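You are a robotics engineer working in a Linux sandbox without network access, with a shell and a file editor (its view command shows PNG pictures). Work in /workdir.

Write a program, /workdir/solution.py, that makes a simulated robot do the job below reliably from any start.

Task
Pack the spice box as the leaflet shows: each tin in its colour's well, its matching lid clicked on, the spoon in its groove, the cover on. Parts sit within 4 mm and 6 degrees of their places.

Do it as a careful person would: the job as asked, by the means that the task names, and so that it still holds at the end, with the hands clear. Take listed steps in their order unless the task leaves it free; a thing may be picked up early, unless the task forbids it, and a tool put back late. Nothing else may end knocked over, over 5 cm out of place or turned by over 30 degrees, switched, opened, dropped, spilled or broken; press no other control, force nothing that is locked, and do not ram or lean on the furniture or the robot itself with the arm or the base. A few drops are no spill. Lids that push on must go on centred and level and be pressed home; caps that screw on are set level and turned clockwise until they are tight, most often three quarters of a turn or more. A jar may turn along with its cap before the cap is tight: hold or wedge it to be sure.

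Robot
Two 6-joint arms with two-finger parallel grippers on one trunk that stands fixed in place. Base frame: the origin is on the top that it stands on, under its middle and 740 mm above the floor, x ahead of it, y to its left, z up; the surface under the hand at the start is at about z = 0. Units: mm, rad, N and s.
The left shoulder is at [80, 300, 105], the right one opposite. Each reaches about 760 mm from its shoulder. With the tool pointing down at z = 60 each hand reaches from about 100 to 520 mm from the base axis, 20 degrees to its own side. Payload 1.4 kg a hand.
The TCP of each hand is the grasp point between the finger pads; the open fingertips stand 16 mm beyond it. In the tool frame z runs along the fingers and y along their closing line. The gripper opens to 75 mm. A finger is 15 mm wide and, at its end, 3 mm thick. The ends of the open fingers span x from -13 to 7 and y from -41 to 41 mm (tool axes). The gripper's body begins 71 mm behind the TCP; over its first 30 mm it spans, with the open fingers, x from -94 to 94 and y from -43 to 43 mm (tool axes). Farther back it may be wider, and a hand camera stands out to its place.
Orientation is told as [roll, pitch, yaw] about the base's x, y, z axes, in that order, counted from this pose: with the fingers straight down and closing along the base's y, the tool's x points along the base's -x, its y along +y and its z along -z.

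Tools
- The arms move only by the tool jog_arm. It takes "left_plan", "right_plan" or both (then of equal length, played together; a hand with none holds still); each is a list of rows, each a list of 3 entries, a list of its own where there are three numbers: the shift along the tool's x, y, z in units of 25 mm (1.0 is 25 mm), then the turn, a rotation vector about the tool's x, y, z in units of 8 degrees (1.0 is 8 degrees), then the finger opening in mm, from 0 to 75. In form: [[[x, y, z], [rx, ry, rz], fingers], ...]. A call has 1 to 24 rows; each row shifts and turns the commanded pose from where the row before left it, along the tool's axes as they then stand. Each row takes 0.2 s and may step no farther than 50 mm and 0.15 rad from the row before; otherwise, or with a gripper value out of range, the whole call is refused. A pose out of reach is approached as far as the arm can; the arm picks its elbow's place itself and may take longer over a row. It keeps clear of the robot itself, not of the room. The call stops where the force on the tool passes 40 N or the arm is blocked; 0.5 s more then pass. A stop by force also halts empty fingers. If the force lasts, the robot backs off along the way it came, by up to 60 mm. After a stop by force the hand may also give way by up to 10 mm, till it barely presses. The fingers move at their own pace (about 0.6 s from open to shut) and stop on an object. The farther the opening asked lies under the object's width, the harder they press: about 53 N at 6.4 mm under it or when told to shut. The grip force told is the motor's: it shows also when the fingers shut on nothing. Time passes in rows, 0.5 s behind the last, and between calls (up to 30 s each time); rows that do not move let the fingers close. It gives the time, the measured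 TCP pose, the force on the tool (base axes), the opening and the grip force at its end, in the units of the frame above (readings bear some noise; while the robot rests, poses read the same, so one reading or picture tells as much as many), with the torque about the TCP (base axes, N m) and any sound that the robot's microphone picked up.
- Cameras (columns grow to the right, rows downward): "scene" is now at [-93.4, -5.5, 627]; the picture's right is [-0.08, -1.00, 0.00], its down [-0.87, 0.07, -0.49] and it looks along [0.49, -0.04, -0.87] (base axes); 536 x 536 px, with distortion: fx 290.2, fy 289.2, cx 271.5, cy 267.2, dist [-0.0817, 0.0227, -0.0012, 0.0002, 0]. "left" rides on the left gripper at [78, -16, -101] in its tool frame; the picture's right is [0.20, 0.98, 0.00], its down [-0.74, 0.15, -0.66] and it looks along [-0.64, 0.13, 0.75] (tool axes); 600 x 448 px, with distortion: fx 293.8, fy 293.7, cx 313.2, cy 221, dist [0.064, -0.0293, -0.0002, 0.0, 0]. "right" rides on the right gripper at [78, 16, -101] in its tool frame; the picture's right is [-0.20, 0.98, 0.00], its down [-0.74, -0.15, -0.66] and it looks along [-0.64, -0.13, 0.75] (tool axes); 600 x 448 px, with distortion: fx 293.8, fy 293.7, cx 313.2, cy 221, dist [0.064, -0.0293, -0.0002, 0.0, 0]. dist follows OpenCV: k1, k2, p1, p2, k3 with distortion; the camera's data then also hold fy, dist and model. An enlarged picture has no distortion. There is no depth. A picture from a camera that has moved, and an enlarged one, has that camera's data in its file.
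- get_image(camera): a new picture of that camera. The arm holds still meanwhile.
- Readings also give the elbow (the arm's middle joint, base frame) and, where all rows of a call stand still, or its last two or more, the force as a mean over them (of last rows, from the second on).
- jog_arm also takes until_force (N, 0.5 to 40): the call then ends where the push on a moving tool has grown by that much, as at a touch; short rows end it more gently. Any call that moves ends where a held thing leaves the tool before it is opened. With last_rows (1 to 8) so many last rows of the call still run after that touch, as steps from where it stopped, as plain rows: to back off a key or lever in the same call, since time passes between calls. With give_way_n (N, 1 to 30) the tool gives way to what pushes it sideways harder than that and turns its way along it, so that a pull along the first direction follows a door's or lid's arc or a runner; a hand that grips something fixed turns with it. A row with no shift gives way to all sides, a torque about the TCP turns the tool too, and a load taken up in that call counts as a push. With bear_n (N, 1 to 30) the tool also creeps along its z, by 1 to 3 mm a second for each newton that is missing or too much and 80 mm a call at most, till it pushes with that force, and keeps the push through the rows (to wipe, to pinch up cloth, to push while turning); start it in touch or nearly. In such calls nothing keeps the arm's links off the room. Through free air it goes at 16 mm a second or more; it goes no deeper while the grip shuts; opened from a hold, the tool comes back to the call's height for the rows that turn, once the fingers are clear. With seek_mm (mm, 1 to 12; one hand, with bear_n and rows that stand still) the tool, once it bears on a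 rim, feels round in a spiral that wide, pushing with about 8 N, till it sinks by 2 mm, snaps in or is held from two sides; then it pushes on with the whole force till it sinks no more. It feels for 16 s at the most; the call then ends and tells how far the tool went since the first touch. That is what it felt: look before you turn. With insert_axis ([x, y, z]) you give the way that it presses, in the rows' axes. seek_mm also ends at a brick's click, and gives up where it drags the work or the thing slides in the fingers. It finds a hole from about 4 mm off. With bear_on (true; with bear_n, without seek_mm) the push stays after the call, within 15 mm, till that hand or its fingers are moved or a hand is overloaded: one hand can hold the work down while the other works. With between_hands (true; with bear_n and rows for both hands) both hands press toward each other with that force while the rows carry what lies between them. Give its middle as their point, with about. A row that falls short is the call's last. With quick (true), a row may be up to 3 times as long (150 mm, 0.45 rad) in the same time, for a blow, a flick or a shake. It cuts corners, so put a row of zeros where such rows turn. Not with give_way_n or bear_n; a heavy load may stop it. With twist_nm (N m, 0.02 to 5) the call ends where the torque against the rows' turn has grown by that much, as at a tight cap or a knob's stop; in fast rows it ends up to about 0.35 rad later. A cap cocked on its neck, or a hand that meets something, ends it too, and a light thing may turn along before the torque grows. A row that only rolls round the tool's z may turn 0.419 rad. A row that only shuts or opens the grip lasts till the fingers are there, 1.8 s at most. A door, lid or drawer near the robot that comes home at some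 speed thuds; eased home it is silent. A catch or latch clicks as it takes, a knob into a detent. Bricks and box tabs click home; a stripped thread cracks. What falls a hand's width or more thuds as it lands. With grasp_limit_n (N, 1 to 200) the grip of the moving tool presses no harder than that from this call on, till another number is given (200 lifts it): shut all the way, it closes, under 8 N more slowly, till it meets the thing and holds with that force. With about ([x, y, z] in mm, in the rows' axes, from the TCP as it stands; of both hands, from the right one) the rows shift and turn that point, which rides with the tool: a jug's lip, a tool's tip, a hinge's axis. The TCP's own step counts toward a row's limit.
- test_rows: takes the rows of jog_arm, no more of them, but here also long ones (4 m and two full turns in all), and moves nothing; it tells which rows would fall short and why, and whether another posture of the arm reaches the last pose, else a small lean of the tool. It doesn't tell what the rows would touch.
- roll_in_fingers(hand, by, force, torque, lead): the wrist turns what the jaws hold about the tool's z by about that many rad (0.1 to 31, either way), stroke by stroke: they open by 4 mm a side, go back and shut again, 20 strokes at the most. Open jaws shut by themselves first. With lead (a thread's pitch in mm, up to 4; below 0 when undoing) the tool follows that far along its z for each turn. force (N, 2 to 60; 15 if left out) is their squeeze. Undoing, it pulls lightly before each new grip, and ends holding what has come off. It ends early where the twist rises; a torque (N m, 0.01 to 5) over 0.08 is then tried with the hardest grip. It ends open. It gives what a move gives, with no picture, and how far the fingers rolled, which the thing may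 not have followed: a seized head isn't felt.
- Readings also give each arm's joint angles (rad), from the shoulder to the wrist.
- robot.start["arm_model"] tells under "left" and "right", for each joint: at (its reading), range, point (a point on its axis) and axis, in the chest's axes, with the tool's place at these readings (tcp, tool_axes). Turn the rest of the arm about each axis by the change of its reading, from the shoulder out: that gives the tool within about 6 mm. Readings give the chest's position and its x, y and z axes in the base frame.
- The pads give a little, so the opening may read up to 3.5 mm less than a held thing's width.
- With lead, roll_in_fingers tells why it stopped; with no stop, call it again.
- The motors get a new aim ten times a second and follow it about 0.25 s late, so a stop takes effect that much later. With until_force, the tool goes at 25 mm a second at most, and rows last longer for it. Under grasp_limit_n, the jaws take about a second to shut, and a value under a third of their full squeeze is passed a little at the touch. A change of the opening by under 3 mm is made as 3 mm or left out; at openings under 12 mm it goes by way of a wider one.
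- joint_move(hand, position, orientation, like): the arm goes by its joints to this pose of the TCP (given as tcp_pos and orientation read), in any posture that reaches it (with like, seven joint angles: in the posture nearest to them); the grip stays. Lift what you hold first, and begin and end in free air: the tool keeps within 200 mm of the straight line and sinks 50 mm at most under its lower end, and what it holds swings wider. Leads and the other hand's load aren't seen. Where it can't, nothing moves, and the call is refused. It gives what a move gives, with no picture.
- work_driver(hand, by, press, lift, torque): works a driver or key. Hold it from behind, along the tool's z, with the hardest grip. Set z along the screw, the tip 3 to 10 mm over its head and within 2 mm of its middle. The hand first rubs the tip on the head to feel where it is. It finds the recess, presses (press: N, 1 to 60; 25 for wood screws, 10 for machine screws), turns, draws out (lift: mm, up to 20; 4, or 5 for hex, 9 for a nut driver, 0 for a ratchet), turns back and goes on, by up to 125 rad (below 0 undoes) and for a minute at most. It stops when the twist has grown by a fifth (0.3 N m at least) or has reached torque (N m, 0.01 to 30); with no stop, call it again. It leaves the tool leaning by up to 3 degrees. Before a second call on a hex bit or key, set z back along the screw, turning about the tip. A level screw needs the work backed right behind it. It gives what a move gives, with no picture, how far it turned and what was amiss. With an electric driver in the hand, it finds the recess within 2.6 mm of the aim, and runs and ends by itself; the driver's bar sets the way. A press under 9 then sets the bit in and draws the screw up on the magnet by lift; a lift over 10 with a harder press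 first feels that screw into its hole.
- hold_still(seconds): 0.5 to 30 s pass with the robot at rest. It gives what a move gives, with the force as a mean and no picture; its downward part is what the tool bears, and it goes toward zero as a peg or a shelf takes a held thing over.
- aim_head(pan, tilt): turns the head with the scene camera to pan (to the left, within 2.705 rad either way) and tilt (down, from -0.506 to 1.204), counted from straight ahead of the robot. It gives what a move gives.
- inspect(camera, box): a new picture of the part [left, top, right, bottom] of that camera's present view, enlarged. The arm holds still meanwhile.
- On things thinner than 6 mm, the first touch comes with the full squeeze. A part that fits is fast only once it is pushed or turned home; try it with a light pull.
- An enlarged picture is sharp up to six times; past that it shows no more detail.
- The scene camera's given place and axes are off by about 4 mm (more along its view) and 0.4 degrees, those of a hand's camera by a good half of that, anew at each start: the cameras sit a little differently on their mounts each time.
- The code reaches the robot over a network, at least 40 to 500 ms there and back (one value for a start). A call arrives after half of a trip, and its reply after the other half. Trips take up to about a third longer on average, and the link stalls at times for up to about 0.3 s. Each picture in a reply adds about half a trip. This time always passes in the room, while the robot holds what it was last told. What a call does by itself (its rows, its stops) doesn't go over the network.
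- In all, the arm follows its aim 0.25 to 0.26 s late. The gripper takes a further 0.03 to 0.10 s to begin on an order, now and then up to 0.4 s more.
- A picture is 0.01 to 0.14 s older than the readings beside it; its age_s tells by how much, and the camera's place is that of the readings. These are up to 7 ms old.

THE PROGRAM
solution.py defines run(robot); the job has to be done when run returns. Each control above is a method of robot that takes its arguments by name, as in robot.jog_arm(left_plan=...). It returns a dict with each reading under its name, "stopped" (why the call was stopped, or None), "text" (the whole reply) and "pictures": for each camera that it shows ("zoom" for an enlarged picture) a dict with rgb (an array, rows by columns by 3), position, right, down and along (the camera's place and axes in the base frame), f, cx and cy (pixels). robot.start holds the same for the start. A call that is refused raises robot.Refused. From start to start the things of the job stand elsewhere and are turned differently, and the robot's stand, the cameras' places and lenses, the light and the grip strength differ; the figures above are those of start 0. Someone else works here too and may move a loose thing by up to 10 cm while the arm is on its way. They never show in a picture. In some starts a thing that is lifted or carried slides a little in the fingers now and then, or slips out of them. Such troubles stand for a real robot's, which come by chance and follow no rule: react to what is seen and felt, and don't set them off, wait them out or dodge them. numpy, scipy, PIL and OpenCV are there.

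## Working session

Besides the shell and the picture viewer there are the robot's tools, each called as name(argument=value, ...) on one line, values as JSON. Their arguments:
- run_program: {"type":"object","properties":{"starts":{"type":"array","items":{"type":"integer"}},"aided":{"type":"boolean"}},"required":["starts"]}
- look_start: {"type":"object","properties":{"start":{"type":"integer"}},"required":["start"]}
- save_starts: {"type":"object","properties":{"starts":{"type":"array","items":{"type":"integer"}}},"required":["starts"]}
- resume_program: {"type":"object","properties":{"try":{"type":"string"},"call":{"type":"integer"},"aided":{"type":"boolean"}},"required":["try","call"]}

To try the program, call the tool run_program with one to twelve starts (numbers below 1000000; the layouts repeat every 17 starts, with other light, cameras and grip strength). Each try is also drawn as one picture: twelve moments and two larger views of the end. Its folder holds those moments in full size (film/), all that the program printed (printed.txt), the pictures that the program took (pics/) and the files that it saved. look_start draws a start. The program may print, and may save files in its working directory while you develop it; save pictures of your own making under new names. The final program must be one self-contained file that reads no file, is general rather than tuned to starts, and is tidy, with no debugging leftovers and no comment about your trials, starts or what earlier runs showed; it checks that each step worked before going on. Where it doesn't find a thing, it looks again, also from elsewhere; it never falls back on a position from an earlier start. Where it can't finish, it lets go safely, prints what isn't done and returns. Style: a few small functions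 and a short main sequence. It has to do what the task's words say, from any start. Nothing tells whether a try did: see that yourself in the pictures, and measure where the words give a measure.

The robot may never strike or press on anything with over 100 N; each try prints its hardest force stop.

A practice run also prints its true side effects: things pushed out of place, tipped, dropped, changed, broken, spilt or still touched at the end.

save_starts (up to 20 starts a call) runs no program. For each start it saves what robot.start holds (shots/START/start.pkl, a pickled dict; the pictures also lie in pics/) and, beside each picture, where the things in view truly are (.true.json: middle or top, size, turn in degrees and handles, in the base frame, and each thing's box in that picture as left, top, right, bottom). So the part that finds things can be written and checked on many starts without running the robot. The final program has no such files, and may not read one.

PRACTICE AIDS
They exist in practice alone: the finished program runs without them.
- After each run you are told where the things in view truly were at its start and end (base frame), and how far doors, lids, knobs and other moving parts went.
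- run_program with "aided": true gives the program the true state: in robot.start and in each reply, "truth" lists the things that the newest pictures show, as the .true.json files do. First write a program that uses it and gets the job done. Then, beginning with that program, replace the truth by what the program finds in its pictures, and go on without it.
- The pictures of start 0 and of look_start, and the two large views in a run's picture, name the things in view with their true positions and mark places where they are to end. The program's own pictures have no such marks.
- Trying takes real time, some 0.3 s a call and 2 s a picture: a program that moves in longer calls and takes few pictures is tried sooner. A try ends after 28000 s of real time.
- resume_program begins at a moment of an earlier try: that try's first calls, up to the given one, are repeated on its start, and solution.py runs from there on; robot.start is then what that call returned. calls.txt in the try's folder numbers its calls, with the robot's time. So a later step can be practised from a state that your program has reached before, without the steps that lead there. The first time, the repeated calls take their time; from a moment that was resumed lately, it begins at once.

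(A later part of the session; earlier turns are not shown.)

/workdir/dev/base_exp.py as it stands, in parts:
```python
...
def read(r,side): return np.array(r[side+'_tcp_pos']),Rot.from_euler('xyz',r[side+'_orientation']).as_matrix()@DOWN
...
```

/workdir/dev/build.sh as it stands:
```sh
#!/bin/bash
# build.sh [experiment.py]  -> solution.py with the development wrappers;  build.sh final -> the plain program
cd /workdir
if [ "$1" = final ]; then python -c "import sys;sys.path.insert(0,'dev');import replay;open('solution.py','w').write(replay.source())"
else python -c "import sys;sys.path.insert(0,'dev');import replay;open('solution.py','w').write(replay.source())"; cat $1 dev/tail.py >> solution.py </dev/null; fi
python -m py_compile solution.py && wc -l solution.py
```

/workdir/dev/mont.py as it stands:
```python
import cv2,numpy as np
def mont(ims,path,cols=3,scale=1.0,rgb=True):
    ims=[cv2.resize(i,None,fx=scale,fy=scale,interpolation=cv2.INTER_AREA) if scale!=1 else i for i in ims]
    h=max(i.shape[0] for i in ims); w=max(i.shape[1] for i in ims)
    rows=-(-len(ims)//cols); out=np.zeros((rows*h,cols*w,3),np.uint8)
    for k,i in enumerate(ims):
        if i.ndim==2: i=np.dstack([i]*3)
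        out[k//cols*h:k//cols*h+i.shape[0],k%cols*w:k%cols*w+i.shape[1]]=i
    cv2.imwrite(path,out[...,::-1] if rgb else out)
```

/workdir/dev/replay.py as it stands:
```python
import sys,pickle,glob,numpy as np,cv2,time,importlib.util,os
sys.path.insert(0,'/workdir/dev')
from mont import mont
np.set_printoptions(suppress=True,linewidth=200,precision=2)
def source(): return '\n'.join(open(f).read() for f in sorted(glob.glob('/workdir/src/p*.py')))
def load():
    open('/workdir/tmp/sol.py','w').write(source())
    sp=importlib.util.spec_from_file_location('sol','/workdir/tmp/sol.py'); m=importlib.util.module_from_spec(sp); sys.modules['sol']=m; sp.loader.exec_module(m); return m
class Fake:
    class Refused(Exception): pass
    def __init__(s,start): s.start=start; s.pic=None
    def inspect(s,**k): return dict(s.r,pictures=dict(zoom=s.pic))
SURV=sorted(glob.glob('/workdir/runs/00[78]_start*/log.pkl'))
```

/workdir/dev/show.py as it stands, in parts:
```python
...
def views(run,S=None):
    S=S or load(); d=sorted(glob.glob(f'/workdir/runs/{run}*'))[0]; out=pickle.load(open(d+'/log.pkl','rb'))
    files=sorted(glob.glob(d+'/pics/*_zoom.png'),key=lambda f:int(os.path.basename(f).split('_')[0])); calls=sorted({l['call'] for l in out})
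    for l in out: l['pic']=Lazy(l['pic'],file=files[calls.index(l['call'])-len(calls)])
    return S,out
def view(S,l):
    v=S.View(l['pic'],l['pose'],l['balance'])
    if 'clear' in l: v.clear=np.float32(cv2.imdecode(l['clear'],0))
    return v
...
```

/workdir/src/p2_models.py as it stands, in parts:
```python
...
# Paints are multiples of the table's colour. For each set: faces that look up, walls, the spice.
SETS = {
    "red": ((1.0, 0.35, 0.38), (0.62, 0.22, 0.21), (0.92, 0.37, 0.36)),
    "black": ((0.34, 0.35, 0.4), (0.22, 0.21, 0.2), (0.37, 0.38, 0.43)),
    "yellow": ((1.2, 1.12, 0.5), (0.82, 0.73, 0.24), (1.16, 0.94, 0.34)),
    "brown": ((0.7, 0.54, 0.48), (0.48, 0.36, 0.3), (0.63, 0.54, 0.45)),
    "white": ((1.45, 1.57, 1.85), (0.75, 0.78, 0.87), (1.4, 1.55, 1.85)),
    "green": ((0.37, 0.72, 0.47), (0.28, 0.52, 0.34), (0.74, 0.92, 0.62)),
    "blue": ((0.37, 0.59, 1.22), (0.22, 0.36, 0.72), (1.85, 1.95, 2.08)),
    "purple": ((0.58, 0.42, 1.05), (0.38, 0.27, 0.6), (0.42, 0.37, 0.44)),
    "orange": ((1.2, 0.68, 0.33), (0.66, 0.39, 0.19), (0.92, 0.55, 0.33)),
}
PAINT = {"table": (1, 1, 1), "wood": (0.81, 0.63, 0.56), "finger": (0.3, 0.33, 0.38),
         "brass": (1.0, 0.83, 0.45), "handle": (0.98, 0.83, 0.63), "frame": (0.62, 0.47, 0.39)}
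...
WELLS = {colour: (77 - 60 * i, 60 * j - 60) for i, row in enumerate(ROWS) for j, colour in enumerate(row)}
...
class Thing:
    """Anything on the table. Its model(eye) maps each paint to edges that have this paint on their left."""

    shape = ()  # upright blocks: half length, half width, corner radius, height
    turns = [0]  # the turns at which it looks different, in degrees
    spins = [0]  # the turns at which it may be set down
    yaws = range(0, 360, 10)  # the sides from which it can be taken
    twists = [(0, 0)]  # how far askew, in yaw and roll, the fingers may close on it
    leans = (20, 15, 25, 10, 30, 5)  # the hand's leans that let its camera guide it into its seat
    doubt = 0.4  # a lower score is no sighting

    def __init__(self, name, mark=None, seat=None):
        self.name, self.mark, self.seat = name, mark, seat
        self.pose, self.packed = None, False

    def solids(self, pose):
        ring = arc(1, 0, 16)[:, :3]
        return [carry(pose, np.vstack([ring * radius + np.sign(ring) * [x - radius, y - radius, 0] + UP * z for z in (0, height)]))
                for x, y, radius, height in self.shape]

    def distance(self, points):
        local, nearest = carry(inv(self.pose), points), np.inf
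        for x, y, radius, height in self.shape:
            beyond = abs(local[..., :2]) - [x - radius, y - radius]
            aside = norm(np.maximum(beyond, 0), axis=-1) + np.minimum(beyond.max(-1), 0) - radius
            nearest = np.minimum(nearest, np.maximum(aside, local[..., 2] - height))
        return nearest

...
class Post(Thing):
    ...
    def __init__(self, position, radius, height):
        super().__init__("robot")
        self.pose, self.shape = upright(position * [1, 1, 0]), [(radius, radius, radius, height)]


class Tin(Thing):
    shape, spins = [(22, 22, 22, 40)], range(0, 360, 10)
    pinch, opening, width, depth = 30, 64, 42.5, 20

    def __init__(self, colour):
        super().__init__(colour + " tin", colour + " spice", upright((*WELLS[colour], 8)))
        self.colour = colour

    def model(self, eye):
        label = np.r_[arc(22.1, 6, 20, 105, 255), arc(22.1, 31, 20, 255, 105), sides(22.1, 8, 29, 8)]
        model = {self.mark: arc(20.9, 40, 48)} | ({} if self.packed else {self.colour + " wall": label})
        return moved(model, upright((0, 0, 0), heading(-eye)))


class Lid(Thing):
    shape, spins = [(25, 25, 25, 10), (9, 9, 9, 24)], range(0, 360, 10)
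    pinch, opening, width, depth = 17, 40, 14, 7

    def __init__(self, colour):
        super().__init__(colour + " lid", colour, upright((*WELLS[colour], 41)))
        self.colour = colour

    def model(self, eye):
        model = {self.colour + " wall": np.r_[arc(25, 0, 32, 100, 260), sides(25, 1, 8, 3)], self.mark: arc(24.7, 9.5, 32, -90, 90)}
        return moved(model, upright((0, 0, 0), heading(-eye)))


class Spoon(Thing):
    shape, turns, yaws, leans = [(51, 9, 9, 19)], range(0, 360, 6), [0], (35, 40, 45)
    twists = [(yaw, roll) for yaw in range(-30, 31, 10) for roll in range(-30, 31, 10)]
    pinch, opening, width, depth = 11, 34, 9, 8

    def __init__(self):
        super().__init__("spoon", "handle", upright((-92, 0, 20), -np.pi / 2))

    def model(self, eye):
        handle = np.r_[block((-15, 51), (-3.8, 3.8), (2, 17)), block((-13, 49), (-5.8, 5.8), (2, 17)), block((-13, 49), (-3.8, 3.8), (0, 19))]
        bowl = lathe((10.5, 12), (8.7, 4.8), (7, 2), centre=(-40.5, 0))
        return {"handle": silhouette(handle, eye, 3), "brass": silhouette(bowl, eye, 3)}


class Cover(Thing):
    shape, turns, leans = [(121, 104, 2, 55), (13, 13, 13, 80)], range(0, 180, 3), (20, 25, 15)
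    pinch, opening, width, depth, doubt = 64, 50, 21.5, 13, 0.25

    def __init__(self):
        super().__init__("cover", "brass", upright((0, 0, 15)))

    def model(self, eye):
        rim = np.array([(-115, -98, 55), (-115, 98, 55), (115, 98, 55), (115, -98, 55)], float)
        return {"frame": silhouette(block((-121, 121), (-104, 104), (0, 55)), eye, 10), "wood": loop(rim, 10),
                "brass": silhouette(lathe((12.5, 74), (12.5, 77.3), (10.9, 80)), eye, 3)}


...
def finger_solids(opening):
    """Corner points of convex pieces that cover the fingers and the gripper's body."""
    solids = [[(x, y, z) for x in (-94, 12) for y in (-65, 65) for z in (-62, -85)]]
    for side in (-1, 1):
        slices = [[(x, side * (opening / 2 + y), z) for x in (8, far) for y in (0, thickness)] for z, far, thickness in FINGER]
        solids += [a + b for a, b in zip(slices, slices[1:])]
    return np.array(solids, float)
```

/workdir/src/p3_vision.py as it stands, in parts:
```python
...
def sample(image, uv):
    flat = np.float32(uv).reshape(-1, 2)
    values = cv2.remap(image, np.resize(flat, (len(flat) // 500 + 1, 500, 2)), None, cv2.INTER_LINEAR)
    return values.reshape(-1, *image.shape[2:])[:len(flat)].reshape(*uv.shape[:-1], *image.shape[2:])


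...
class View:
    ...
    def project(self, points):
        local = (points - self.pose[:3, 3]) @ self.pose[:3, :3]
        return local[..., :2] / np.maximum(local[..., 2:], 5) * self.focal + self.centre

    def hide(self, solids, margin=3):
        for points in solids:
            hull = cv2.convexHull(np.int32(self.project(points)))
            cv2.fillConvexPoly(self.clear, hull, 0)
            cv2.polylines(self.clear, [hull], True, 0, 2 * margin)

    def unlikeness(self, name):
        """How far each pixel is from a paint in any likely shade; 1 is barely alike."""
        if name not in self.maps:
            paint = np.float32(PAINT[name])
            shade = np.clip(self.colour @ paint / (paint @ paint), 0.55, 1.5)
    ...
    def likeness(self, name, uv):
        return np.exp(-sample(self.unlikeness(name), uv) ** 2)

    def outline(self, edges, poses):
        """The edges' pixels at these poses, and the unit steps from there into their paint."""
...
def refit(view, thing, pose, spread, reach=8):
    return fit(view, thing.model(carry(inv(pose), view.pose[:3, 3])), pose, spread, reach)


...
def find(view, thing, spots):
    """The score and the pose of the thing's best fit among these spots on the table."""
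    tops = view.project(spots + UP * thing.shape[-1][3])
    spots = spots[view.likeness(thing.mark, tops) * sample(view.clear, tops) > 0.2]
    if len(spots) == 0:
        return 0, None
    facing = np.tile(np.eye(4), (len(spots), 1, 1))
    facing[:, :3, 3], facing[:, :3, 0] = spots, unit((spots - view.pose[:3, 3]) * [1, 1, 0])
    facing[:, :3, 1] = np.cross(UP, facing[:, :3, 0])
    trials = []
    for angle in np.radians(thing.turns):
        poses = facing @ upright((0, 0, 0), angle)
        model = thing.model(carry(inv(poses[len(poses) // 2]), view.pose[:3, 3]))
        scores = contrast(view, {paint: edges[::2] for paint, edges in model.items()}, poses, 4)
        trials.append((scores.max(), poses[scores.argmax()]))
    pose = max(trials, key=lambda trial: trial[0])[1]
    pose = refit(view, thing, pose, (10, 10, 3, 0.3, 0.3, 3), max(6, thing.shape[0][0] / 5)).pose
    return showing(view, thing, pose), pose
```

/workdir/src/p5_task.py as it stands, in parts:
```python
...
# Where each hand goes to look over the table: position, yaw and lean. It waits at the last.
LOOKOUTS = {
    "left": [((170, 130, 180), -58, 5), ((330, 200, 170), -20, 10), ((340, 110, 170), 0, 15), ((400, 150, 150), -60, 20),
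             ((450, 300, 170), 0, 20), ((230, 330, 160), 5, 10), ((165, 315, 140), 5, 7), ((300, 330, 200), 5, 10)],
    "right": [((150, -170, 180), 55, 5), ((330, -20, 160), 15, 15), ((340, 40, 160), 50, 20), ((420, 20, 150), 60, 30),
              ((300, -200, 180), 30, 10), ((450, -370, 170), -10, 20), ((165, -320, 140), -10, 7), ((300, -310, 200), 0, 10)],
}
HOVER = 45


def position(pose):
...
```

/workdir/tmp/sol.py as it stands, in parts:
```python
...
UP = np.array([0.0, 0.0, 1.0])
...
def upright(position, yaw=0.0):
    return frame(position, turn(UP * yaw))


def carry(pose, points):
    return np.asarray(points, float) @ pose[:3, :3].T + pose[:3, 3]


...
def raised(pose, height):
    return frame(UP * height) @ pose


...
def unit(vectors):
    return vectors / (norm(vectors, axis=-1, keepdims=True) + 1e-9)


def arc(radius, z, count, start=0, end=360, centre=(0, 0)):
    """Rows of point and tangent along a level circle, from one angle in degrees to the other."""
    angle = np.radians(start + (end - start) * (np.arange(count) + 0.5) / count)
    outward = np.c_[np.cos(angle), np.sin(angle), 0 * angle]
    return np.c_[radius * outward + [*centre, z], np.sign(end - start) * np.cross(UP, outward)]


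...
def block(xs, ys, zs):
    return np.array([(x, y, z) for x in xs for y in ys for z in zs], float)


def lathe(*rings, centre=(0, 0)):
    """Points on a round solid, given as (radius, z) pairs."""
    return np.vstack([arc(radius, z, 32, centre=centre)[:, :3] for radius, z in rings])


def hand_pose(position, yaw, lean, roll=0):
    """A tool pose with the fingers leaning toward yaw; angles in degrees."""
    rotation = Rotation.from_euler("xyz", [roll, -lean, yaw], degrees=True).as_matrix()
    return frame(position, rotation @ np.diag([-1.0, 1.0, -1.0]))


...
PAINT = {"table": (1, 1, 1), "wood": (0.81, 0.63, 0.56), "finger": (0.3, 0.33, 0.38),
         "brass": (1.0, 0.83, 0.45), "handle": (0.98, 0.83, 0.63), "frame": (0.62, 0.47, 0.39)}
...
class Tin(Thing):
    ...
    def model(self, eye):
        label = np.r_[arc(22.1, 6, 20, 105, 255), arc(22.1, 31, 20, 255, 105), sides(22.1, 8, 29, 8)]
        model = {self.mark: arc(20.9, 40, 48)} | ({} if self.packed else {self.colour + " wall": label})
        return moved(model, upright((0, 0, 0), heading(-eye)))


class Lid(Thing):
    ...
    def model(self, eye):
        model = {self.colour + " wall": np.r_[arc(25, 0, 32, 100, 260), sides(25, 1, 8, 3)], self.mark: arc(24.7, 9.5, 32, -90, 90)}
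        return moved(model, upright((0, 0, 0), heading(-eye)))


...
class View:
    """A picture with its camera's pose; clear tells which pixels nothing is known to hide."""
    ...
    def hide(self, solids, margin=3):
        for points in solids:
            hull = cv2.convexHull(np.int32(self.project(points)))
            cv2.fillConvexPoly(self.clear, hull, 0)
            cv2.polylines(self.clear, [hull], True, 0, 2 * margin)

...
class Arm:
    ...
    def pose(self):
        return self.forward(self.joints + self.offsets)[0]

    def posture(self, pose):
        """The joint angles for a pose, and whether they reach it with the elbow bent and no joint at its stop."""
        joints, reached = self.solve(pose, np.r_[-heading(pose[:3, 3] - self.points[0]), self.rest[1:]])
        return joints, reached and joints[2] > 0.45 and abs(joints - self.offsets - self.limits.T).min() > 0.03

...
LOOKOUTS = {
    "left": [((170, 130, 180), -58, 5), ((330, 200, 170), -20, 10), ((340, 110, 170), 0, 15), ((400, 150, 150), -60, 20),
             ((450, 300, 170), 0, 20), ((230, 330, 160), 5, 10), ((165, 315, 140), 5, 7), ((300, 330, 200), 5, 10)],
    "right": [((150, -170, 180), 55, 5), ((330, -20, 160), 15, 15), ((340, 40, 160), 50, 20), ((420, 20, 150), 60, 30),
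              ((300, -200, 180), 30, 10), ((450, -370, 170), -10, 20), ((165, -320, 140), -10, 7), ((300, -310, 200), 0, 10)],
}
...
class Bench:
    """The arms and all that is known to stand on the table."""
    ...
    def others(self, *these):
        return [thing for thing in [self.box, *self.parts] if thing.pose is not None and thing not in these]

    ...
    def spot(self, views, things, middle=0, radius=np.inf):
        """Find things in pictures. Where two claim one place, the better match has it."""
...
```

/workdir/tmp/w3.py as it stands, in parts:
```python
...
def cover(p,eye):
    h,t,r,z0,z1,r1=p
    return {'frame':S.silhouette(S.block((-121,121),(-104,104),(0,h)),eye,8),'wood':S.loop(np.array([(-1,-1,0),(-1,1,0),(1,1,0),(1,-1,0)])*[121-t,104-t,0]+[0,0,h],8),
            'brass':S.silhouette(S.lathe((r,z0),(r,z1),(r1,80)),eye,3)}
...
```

View /workdir/tmp/a.png

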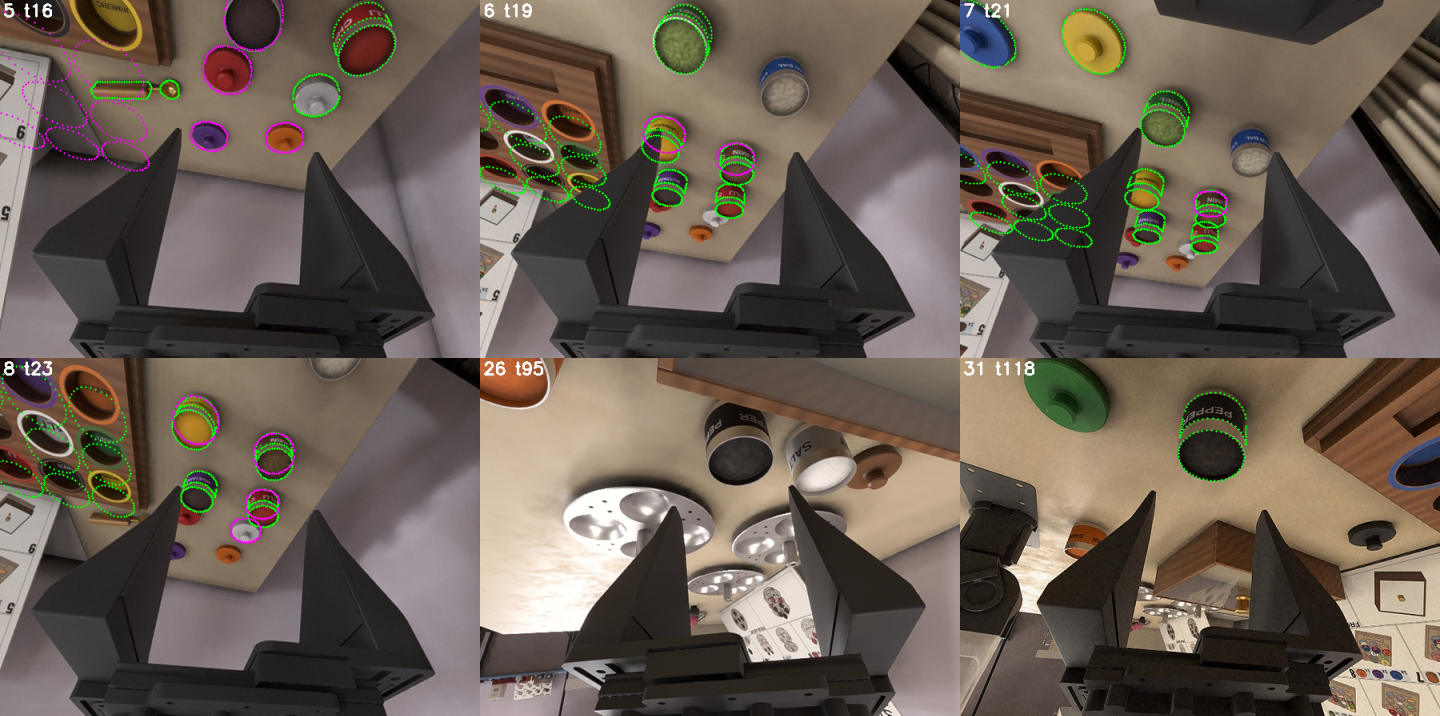

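```bash
cd /workdir && python - <<'E'
s=open('src/p3_vision.py').read()
s=s.replace('''        for points in solids:
            hull = cv2.convexHull(np.int32(self.project(points)))
            cv2.fillConvexPoly(self.clear, hull, 0)
            cv2.polylines(self.clear, [hull], True, 0, 2 * margin)
''','''        for points in solids:
            depth = (points - self.pose[:3, 3]) @ self.pose[:3, 2] - 5
            ahead, behind = np.flatnonzero(depth > 0), np.flatnonzero(depth <= 0)
            cuts = [(points[a] * depth[b] - points[b] * depth[a]) / (depth[b] - depth[a]) for a in ahead for b in behind]
            if len(ahead):
                hull = cv2.convexHull(np.int32(self.project(np.array([*points[ahead], *cuts]))))
                cv2.fillConvexPoly(self.clear, hull, 0)
                cv2.polylines(self.clear, [hull], True, 0, 2 * margin)
''')
open('src/p3_vision.py','w').write(s)
E
cat > tmp/t10.py <<'E'
import sys; sys.path.insert(0,'dev')
from show import *
S=load()
for run,cases in (('013_start3',[(6,S.Tin('blue'),(230,378)),(7,S.Tin('blue'),(230,378)),(5,S.Lid('purple'),(600,260)),(5,S.Lid('orange'),(600,340)),(26,S.Tin('black'),(326,-386)),(26,S.Tin('white'),(392,-386))]),('013_start11',[(31,S.Tin('black'),(200,-40))])):
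    L=views(run,S)[1]
    for i,th,p in cases:
        v=view(S,L[i]); z=-7 if '3' in run[-1] else -4.5
        G=S.block(range(30,740,4),range(-520,520,4),[z]); G=G[np.linalg.norm(G[:,:2]-p,axis=1)<70]
        sc,P=S.find(v,th,G)
        if P is None: print(th.name,None); continue
        m=th.model(S.carry(S.inv(P),v.pose[:3,3])); F=S.refit(v,th,P,(1,1,1,.1,.1,.1))
        print(i,th.name,f'{sc:.2f} share {F.share:.2f}',P[:3,3])
        for k,e in m.items():
            uv,n=v.outline(e,P); st=n*2.5*v.focal/np.linalg.norm(P[:3,3]-v.pose[:3,3])
            print('    ',k,np.array(S.PAINT[k]),'in',np.median(S.sample(v.colour,uv+st),0),f'{v.likeness(k,uv+st).mean():.2f}','out',np.median(S.sample(v.colour,uv-st),0),f'{v.likeness(k,uv-st).mean():.2f}')
E
python tmp/t10.py
```

```text
6 blue tin 0.18 share 0.38 [231.74 378.95  -6.88]
     blue spice [1.85 1.95 2.08] in [0.64 0.65 0.69] 0.00 out [0.8  0.79 0.85] 0.08
     blue wall [0.22 0.36 0.72] in [0.43 0.55 0.92] 0.40 out [0.71 0.7  0.72] 0.00
7 blue tin 0.18 share 0.51 [233.18 378.97  -7.9 ]
     blue spice [1.85 1.95 2.08] in [0.79 0.81 0.85] 0.09 out [0.86 0.84 0.87] 0.28
     blue wall [0.22 0.36 0.72] in [0.27 0.43 0.88] 0.51 out [0.69 0.68 0.7 ] 0.00
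5 purple lid 0.75 share 0.93 [616.6  257.24 -12.  ]
     purple wall [0.38 0.27 0.6 ] in [0.39 0.28 0.59] 0.79 out [0.99 0.97 0.99] 0.00
     purple [0.58 0.42 1.05] in [0.66 0.5  1.06] 0.71 out [1.13 1.11 1.11] 0.00
5 orange lid 0.81 share 0.94 [590.67 365.12 -13.22]
     orange wall [0.66 0.39 0.19] in [0.8  0.46 0.22] 0.76 out [0.96 0.91 0.91] 0.00
     orange [1.2  0.68 0.33] in [1.3  0.78 0.43] 0.86 out [1.1  1.06 1.05] 0.00
26 black tin 0.46 share 0.70 [ 330.54 -380.37   -7.05]
     black spice [0.37 0.38 0.43] in [0.18 0.18 0.2 ] 0.52 out [0.97 0.97 0.97] 0.01
     black wall [0.22 0.21 0.2 ] in [0.31 0.29 0.29] 0.43 out [0.75 0.69 0.66] 0.00
26 white tin 0.46 share 0.57 [ 396.34 -376.99   -7.53]
     white spice [1.4  1.55 1.85] in [0.86 0.9  1.01] 0.59 out [0.76 0.66 0.64] 0.03
     white wall [0.75 0.78 0.87] in [0.66 0.56 0.53] 0.46 out [0.72 0.64 0.61] 0.10
31 black tin 0.40 share 0.56 [194.96 -34.93  -1.47]
     black spice [0.37 0.38 0.43] in [0.12 0.11 0.12] 0.30 out [0.95 0.96 1.  ] 0.02
     black wall [0.22 0.21 0.2 ] in [0.19 0.19 0.19] 0.58 out [0.64 0.63 0.61] 0.08
```

```bash
cd /workdir && cat > tmp/t11.py <<'E'
import sys; sys.path.insert(0,'dev')
from surveyed import *
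S=load()
D=pickle.load(open('tmp/surv.pkl','rb'))
C={};crops={}
for f,box,views,truth in D:
    tb=truth['spice box']; T=box@S.inv(S.upright((*tb['centre'][:2],0),np.radians(tb['yaw']+90)))
    for n,t in truth.items():
        if not n.endswith('tin'): continue
        c=n.split()[0]; p=S.carry(T,[*t['centre'][:2],0]); th=S.Tin(c); best=[]
        for v in views:
            if np.linalg.norm(p-v.pose[:3,3])>300 or S.sample(np.float32(v.clear),v.project(p+S.lathe((25,0),(25,40)))).mean()<.97: continue
            v.colour=v.colour.astype(np.float32); v.clear=v.clear.astype(np.float32); v.maps={}
            F=S.refit(v,th,S.upright(p),(4,4,2,.3,.3,.1),8); P=F.pose; m=th.model(S.carry(S.inv(P),v.pose[:3,3])); v.maps={}
            if F.share>.3:
                for k,e in m.items():
                    uv,nn=v.outline(e,P); st=nn*2.5*v.focal/np.linalg.norm(P[:3,3]-v.pose[:3,3]); C.setdefault(k,[]).append(S.sample(v.colour,uv+st))
                C.setdefault(c+' centre',[]).append(S.sample(v.colour,v.project(S.carry(P,S.lathe((6,37))))))
            u=v.project(P[:3,3]+[0,0,20]); best.append((np.linalg.norm(p-v.pose[:3,3]),cv2.getRectSubPix(np.clip(v.colour*[150,132,110],0,255).astype(np.uint8),(130,130),tuple(map(float,u)))))
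        if best: crops.setdefault(c,[]).append(min(best,key=lambda b:b[0])[1])
for k,x in sorted(C.items()):
    n=len(x); x=np.vstack(x); m=np.median(x,0); sh=x@m/(m@m); hue=np.median(x/x.mean(1,keepdims=True),0)
    print(f'{k:14}',n,m,'hue',hue,'sh',np.percentile(sh,[5,25,75,95]),'now',S.PAINT.get(k))
ims=[]
for c in ('blue','white','black','brown','purple'): ims+=(crops[c]+[np.zeros((130,130,3),np.uint8)]*12)[:12]
mont(ims,'tmp/a.png',12,1)
E
python tmp/t11.py
```

```text
black centre   1 [0.34 0.34 0.38] hue [0.96 0.96 1.09] sh [0.93 0.96 1.03 1.05] now None
black spice    1 [0.22 0.22 0.24] hue [0.96 0.97 1.07] sh [0.7  0.89 1.18 1.28] now (0.37, 0.38, 0.43)
black wall     1 [0.36 0.36 0.38] hue [0.99 0.98 1.02] sh [0.32 0.46 1.67 2.17] now (0.22, 0.21, 0.2)
blue centre    10 [1.15 1.19 1.24] hue [0.97 1.   1.03] sh [0.88 0.95 1.06 1.13] now None
blue spice     10 [0.7  0.72 0.74] hue [0.98 1.   1.03] sh [0.79 0.9  1.16 1.42] now (1.85, 1.95, 2.08)
blue wall      10 [0.32 0.5  0.9 ] hue [0.59 0.84 1.57] sh [0.66 0.87 1.22 1.45] now (0.22, 0.36, 0.72)
green centre   10 [0.85 1.07 0.72] hue [0.97 1.21 0.81] sh [0.84 0.94 1.07 1.16] now None
green spice    10 [0.52 0.63 0.44] hue [0.98 1.2  0.82] sh [0.71 0.82 1.21 1.47] now (0.74, 0.92, 0.62)
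green wall     10 [0.43 0.65 0.5 ] hue [0.84 1.21 0.95] sh [0.55 0.71 1.52 2.21] now (0.28, 0.52, 0.34)
orange centre  9 [0.98 0.57 0.35] hue [1.53 0.9  0.56] sh [0.86 0.91 1.04 1.09] now None
orange spice   9 [0.56 0.33 0.23] hue [1.52 0.89 0.59] sh [0.71 0.83 1.22 1.44] now (0.92, 0.55, 0.33)
orange wall    9 [0.69 0.47 0.27] hue [1.56 0.93 0.52] sh [0.67 0.77 1.33 1.68] now (0.66, 0.39, 0.19)
yellow centre  12 [1.26 1.01 0.35] hue [1.44 1.16 0.4 ] sh [0.91 0.96 1.03 1.05] now None
yellow spice   12 [0.68 0.54 0.22] hue [1.44 1.13 0.43] sh [0.84 0.92 1.14 1.27] now (1.16, 0.94, 0.34)
yellow wall    12 [0.9  0.84 0.38] hue [1.32 1.23 0.45] sh [0.77 0.9  1.2  1.45] now (0.82, 0.73, 0.24)Traceback (most recent call last):
  File "/workdir/tmp/t11.py", line 25, in <module>
    for c in ('blue','white','black','brown','purple'): ims+=(crops[c]+[np.zeros((130,130,3),np.uint8)]*12)[:12]
                                                              ~~~~~^^^
KeyError: 'brown'
```

View /workdir/tmp/a.png

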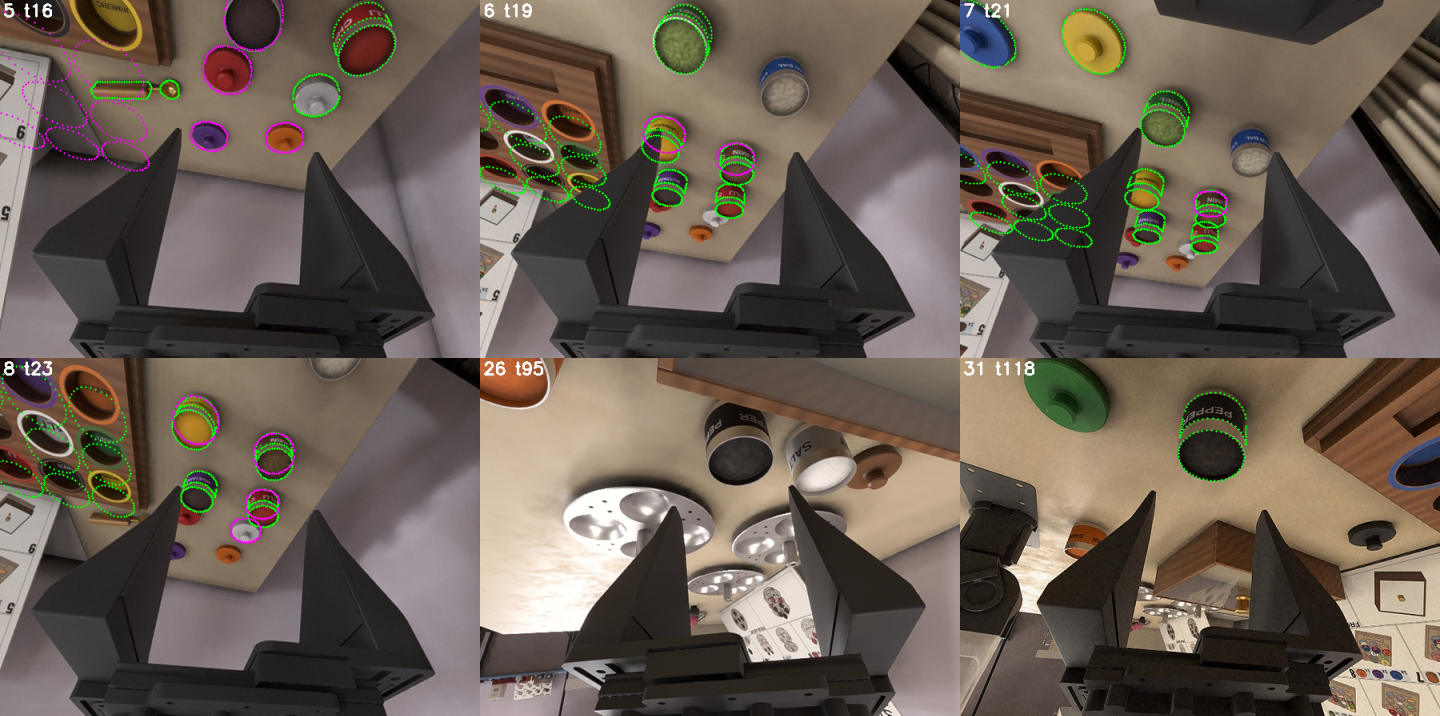

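```bash
cd /workdir && python - <<'E'
s=open('src/p2_models.py').read()
a=s.index('SETS = {'); b=s.index('PAINT = {')
s=s[:a]+'''SETS = {
    "red": ((1.0, 0.35, 0.38), (0.62, 0.22, 0.21), (0.62, 0.25, 0.25)),
    "black": ((0.34, 0.35, 0.4), (0.22, 0.21, 0.2), (0.22, 0.22, 0.25)),
    "yellow": ((1.2, 1.12, 0.5), (0.86, 0.78, 0.3), (0.82, 0.66, 0.25)),
    "brown": ((0.7, 0.54, 0.48), (0.48, 0.36, 0.3), (0.43, 0.37, 0.31)),
    "white": ((1.45, 1.57, 1.85), (0.75, 0.78, 0.87), (1.05, 1.14, 1.33)),
    "green": ((0.37, 0.72, 0.47), (0.3, 0.53, 0.37), (0.56, 0.7, 0.48)),
    "blue": ((0.37, 0.59, 1.22), (0.26, 0.42, 0.8), (0.66, 0.68, 0.71)),
    "purple": ((0.58, 0.42, 1.05), (0.38, 0.27, 0.6), (0.29, 0.25, 0.3)),
    "orange": ((1.2, 0.68, 0.33), (0.66, 0.41, 0.21), (0.64, 0.38, 0.25)),
}
'''+s[b:]
s=s.replace('''        super().__init__(colour + " tin", colour + " spice", upright((*WELLS[colour], 8)))''','''        super().__init__(colour + " tin", colour + " wall", upright((*WELLS[colour], 8)))''')
s=s.replace('''        model = {self.mark: arc(20.9, 40, 48)} | ({} if self.packed else {self.colour + " wall": label})''','''        model = {self.colour + " spice": arc(20.9, 40, 48)} | ({} if self.packed else {self.mark: label})''')
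s=s.replace('''    shape, spins = [(22, 22, 22, 40)], range(0, 360, 10)
''','''    shape, spins, marks = [(22, 22, 22, 40)], range(0, 360, 10), arc(22, 11, 5, 130, 230)[:, :3]
''')
s=s.replace('''    shape, spins = [(25, 25, 25, 10), (9, 9, 9, 24)], range(0, 360, 10)
''','''    shape, spins, marks = [(25, 25, 25, 10), (9, 9, 9, 24)], range(0, 360, 10), arc(15, 10, 5)[:, :3]
''')
s=s.replace('''    pinch, opening, width, depth = 11, 34, 9, 8
''','''    marks = [(0, 0, 17)]
    pinch, opening, width, depth = 11, 34, 9, 8
''')
s=s.replace('''    pinch, opening, width, depth, doubt = 64''','''    marks = [(0, 0, 80)]
    pinch, opening, width, depth, doubt = 64''')
open('src/p2_models.py','w').write(s)
s=open('src/p3_vision.py').read()
a=s.index('    tops = view.project(spots + UP'); b=s.index('    trials = []')
s=s[:a]+'''    facing = np.tile(np.eye(4), (len(spots), 1, 1))
    facing[:, :3, 3], facing[:, :3, 0] = spots, unit((spots - view.pose[:3, 3]) * [1, 1, 0])
    facing[:, :3, 1] = np.cross(UP, facing[:, :3, 0])
    marks = view.project(thing.marks @ np.swapaxes(facing[:, :3, :3], 1, 2) + spots[:, None])
    facing = facing[(view.likeness(thing.mark, marks) * sample(view.clear, marks)).mean(1) > 0.2]
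    if len(facing) == 0:
        return 0, None
'''+s[b:]
open('src/p3_vision.py','w').write(s)
E
cat > tmp/t12.py <<'E'
import sys; sys.path.insert(0,'dev')
from surveyed import *
from multiprocessing import Pool
S=load()
def job(k):
    f,box,views,truth=pickle.load(open('tmp/surv.pkl','rb'))[k]
    tb=truth['spice box']; T=box@S.inv(S.upright((*tb['centre'][:2],0),np.radians(tb['yaw']+90)))
    tp={n.split()[0]+(' lid' if 'lid' in n else ' tin'):S.carry(T,[*t['centre'][:2],0]) for n,t in truth.items() if 'tin' in n}
    tp['spoon']=S.carry(T,[*truth['spice spoon']['centre'][:2],0]); tp['cover']=S.carry(T,[*truth['spice box cover']['centre'][:2],0])
    class R: start=pickle.load(open(f,'rb'))['start']
    B=S.Bench(R); B.box.pose=box; B.table=S.block(range(30,740,4),range(-520,520,4),[box[2,3]])
    for v in views: v.colour=v.colour.astype(np.float32); v.clear=v.clear.astype(np.float32); v.maps={}
    rec={}; find=S.find
    def f2(v,t,s): r=find(v,t,s); rec.setdefault(t.name,[]).append(r); return r
    S.find=f2; B.spot(views,[B.cover]); B.spot(views,B.parts[:-1]); S.find=find; out={}
    for t in B.parts:
        p=tp.get(t.name); 
        if p is None: out[t.name]=(max(s for s,_ in rec[t.name]),None,t.pose is not None,0); continue
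        ok=lambda P:P is not None and np.linalg.norm(P[:2,3]-p[:2])<20
        out[t.name]=(max([s for s,P in rec[t.name] if ok(P)]+[0]),max([s for s,P in rec[t.name] if not ok(P)]+[0]),ok(t.pose),np.linalg.norm(t.pose[:2,3]-p[:2]) if ok(t.pose) else 0)
    return out
O=Pool(2).map(job,range(12))
for n in O[0]: print(f'{n:11}',' '.join(f"{o[n][0]*100:2.0f}/{'--' if o[n][1] is None else format(o[n][1]*100,'2.0f')}{' ' if o[n][2] else '!'}" for o in O),f'maxerr {max(o[n][3] for o in O):.0f}')
E
time python tmp/t12.py
```

```text
red tin     68/15  73/29  71/32  72/36  66/18  57/32  61/30  62/33  70/35  67/36  70/37  65/19  maxerr 5
black tin   55/20  55/16  67/18  59/14  61/18  57/18  64/15  67/17  60/17  65/21  68/20  68/14  maxerr 10
yellow tin  74/ 7  77/25  79/30  77/32  75/34  74/33  74/28  72/28  77/30  71/33  78/34  68/33  maxerr 6
red lid     84/42  70/37  85/38  80/43  82/41  82/32  85/39  83/39  86/38  86/44  86/28  86/30  maxerr 5
black lid   85/33  80/44  79/43  77/39  77/38  78/40  82/42  79/48  83/49  87/49  83/49  84/45  maxerr 7
yellow lid  80/49  81/47  82/38  92/45  82/44  74/46  94/45  86/48  82/52  80/41  82/45  88/44  maxerr 3
brown tin   64/22  71/24  73/23  68/28  64/28  63/34  73/27  67/23  70/25  68/25  66/18  75/24  maxerr 5
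white tin   39/17! 54/23  48/29  44/22  53/25  44/24  48/22  50/24  44/22  44/24  53/22  36/19! maxerr 11
green tin   68/19  72/19  66/18  61/21  59/20  70/21  68/19  66/19  67/17  71/17  68/19  72/19  maxerr 3
brown lid   81/--  85/--  82/--  72/--  83/--  73/--  90/--  84/--  84/--  87/--  78/--  85/--  maxerr 0
white lid   59/--  60/--  68/33  56/--  70/--  72/30  70/--  68/--  67/35  62/37  60/--  60/--  maxerr 6
green lid   91/32  92/41  88/ 7  91/35  91/33  92/34  91/40  91/36  88/29  91/38  94/41  86/36  maxerr 7
blue tin     0/23!  0/24! 41/21  39/17! 40/21!  0/23! 49/23  47/22  41/22  30/21! 38/17! 42/18  maxerr 3
purple tin  71/16  75/28  76/16  74/37  73/15  66/39  67/39  66/40  69/36  70/39  70/39  71/40  maxerr 5
orange tin   0/25! 68/29  72/32  71/30  62/32  75/24  69/24  71/23  67/29  72/19  75/27  69/29  maxerr 9
blue lid    88/--  95/--  75/--  88/--  71/--  80/--  83/--  79/--  78/--  80/--  82/--  85/--  maxerr 0
purple lid  88/--  84/--  81/--  78/--  85/--  57/--  89/--  82/--  83/--  90/--  79/--  78/--  maxerr 0
orange lid  77/--  81/--  54/--  77/--  70/--  69/--  76/--  82/--  82/--  59/--  73/--  77/--  maxerr 0
spoon       81/22  79/24  75/37  69/24  68/58  74/26  77/28  75/58  73/22  71/23  83/60  75/29  maxerr 4
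cover       45/10  47/10  33/29  46/16  45/12  49/16  51/15  47/13  43/16  46/16  45/16  46/14  maxerr 9
real	1m41.898s
user	3m10.939s
sys	0m5.330s
```

```bash
cd /workdir && python - <<'E'
s=open('src/p2_models.py').read()
s=s.replace("    doubt = 0.4  # a lower","    doubt = 0.45  # a lower")
s=s.replace("    pinch, opening, width, depth = 30, 64, 42.5, 20\n","    pinch, opening, width, depth, doubt = 30, 64, 42.5, 20, 0.28\n")
open('src/p2_models.py','w').write(s)
E
cat > tmp/cov.py <<'E'
import sys; sys.path.insert(0,'dev')
from replay import *
S=load()
class R: start=pickle.load(open('shots/3/start.pkl','rb'))
B=S.Bench(R); B.box.pose=S.upright((400,110,0)); B.cover.pose=S.upright((400,-235,0))
xs,ys=np.arange(30,700,10),np.arange(-500,501,10); G=S.block(xs,ys,[0])
ok=np.all([o.distance(G)>(22 if o in B.others() else 30) for o in B.others()+B.posts],0)
pic=dict(f=294,cx=313,cy=221,rgb=np.full((448,600,3),100,np.uint8))
def cov(A,l):
    P=S.hand_pose(*l); v=S.View(pic,P@A.mount,np.ones(3)); v.hide(S.carry(P,S.finger_solids(75)))
    v.hide([b.solids(b.pose)[0] for b in B.others()],0)
    c=S.sample(v.clear,v.project(G[:,None]+S.lathe((22,0),(22,40))[::4])).mean(1); d=np.linalg.norm(G-v.pose[:3,3],axis=1)
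    return (c>.85)&(d<380)
if __name__=='__main__':
    n=sum(cov(A,l) for A in B.arms for l in S.LOOKOUTS[A.side]).reshape(len(xs),-1); o=ok.reshape(len(xs),-1)
    for i in range(len(xs)-1,-1,-2): print(f'{xs[i]:3}',''.join(('#' if not o[i,j] else '.' if n[i,j]==0 else str(min(9,n[i,j]))) for j in range(len(ys)-1,-1,-1)))
E
python tmp/cov.py
```

```text
690 .....................................................................................................
670 ......................................................11.............................................
650 ..............................................1111111111.............................................
630 ...............11111111111..11111111......11111111111111...................11111.....11111111........
610 ...........111111111111111.121222221111221111111111111111.............1111111111111111111111111111...
590 ......1.1111111111111111111222222222332211111111111111111...........1111111111111.1.1111111111111111.
570 ...111111111111111111111111222222233333221111111111111111...........................11111111111111111
550 .111111111111111111111111122222..................12222222111..........................111111111111111
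530 111111111111111111111111112#########################22211111..########################111111111111111
510 111111111111111111111111112#########################22222111.##########################11111111111111
490 111111111111111112222111111#########################23322111.##########################11111111111111
470 1111111111111222222222113.1#########################23333222.##########################11111111111111
450 ..1111111112233322222222221#########################23333331.##########################..111111111111
430 .....1112222222222223333331#########################23333331.##########################1121...1111111
410 .....1111233333333444333331#########################23322222.##########################11222111....11
390 ...111122233333334444333331#########################22222221.##########################1122111111....
370 .11111122222334455555433332#########################12211121.##########################212111111111..
350 111111113333344444555433442#########################11222221.##########################22222211111111
330 211111112333333444444544542#########################11222221.##########################22222222111111
310 222211222333333333333324431#########################...11112.##########################22222221111111
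290 222222222233333333322213331#########################...222222##########################22222211111111
270 222222222223222222222212332#########################2223332222########################111222111111111
250 3332221111122222222222132233222111.............11122222222222111....................1111111.......11.
230 22222211122222222222222221112111111111111111111111122231111111111112111111111111..111111111.1.....111
210 222222222222222222211111111111222222221111111111111221111111111111222222222222111111111111111.1111111
190 2222222222221111111111111111111122221111111111111.....11111111111111222222221111111111111111111111111
170 11122211111111111111111111111111.11111111111111111.......11111111111111122111111111111111111111111111
150 1111111111111111111111111..........11111111111111.......1111111111111111.....111111111111111111111111
130 ..1111111111111111#####..............111111111111112212121111111111111........#####111111111111111111
110 ....11111111...###########.............1111111122222222221111111111........###########.11111111111111
 90 ..............#############..............111111222#22222211111111.........#############.....1111111..
 70 .............###############...............11###########2111111..........###############.............
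 50 .............###############...............###############111............###############.............
 30 ..............#############...............#################...............#############..............
```

```bash
cd /workdir && cat > tmp/cov2.py <<'E'
import sys; sys.path.insert(0,'tmp')
from cov import *
want=ok&(G[:,0]>=80)&(abs(G[:,1])<=470)&~((G[:,0]>530)&(G[:,1]>-330)&(G[:,1]<130))
fixed={'left':S.LOOKOUTS['left'][:4]+S.LOOKOUTS['left'][-1:],'right':S.LOOKOUTS['right'][:5]+S.LOOKOUTS['right'][-1:]}
n=sum(cov(A,l) for A in B.arms for l in fixed[A.side])
C=[]
rng=np.random.default_rng(0)
for A in B.arms:
    out=A.outline(75); k=0
    while k<500:
        r=rng.uniform(120,520); b=rng.uniform(-75,75); p=A.points[0]+r*np.array([np.cos(np.radians(b)),np.sin(np.radians(b)),0])
        l=((int(round(p[0],-1)),int(round(p[1],-1)),int(rng.choice([140,160,180,200]))),int(round((b+rng.uniform(-60,60))/5)*5),int(rng.choice([-20,-10,0,10,20,30])))
        P=S.hand_pose(*l)
        if min(o.distance(S.carry(P,out)).min() for o in B.posts)>30 and abs(l[0][1])<430 and l[0][0]<520 and A.posture(P)[1] and A.posture(S.raised(P,20))[1]: C.append((A.side,l,cov(A,l))); k+=1
val=lambda n:(np.where(n==0,0,np.where(n==1,1,1.25))*want).sum()
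ch=[]
for k in range(8): ch.append(max(C,key=lambda c:val(n+sum(x[2] for x in ch)+c[2])))
for it in range(2):
  for k in range(8):
    m=n+sum(x[2] for j,x in enumerate(ch) if j!=k); ch[k]=max(C,key=lambda c:val(m+c[2]))
for c in ch: print(c[:2])
n=(n+sum(x[2] for x in ch)).reshape(len(xs),-1); o=ok.reshape(len(xs),-1)
for i in range(len(xs)-1,-1,-3): print(f'{xs[i]:3}',''.join(('#' if not o[i,j] else '.' if n[i,j]==0 else str(min(9,n[i,j]))) for j in range(len(ys)-1,-1,-1)))
E
time python tmp/cov2.py
```

```text
('left', ((500, 270, 140), 10, 20))
('left', ((230, 320, 160), 55, 10))
('right', ((500, -320, 140), -55, 30))
('right', ((210, -310, 140), -55, 10))
('left', ((100, 140, 140), -25, 0))
('left', ((470, 380, 140), 20, 20))
('right', ((150, -140, 160), 10, 10))
('right', ((300, -410, 160), -60, 10))
690 ...............1112222111.......1111111.......................................11111111111111.........
660 ....11111111111112222222211111111111111111111....1111111......................1111111111111111..1....
630 111111111111.1111222222221113222222211111122111111111111.......................11111111111111111111..
600 112222211112222222222222222333222222233332111111111111111.......................111111111111111111111
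570 222222222222222222222222222322222233333211111111111111111.........................1111111111111111111
540 2222222222222222222222222122#######################222221111...######################....122211111111
510 222222222222222222221111112#########################22222111.##########################.1112222222211
480 111122222222222222222.....1#########################23333111.##########################11112222222211
450 111111111121223333333333331#########################23333331.##########################11112222221111
420 111111.11222233333344444442#########################23333231.##########################22333322111111
390 ...111111122223334444444442#########################22222221.##########################22333333332222
360 111122221111222334444444553#########################11111121.##########################22322233443332
330 112222222222122333333444542#########################112223321##########################12223333333322
300 222222222222222222222213111#########################...112332##########################11333333333333
270 222222222222111111122222322#########################2223333333########################111233333333333
240 .21111111111111222222111221222211.............111113332233222222111...........11122222211112222222222
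210 .....11111111111222211111111..11112222222333332222233222222222222222222222222222222222222111222111111
180 ....11111111111112211111111111.1122222222223222221111112222222222222222222211111222222111111121111111
150 11111111111111111111111111111111111222222221112221111222333332222222222211111111122211111111112222211
120 1111111111111111#########11111111111112222221113333333333222221111111.......#########1111111111122222
 90 11111111111111#############11111111111111222222333#33333322211111.........#############11111111111111
 60 .111111......###############......1111111111#############11111...........###############1111111111111
 30 ..............#############...............#################...............#############......1111111.
real	0m35.150s
user	0m34.172s
sys	0m0.852s
```

```bash
cd /workdir && python - <<'E'
s=open('src/p5_task.py').read()
a=s.index('LOOKOUTS = {'); b=s.index('HOVER =')
s=s[:a]+'''LOOKOUTS = {
    "left": [((170, 130, 180), -58, 5), ((100, 140, 140), -25, 0), ((330, 200, 170), -20, 10), ((340, 110, 170), 0, 15),
             ((400, 150, 150), -60, 20), ((500, 270, 140), 10, 20), ((470, 380, 140), 20, 20), ((230, 320, 160), 55, 10),
             ((300, 330, 200), 5, 10)],
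    "right": [((150, -170, 180), 55, 5), ((150, -140, 160), 10, 10), ((330, -20, 160), 15, 15), ((340, 40, 160), 50, 20),
              ((420, 20, 150), 60, 30), ((300, -200, 180), 30, 10), ((500, -320, 140), -55, 30), ((300, -410, 160), -60, 10),
              ((210, -310, 140), -55, 10), ((300, -310, 200), 0, 10)],
}
'''+s[b:]
open('src/p5_task.py','w').write(s)
E
dev/build.sh
```

```text
993 solution.py
```

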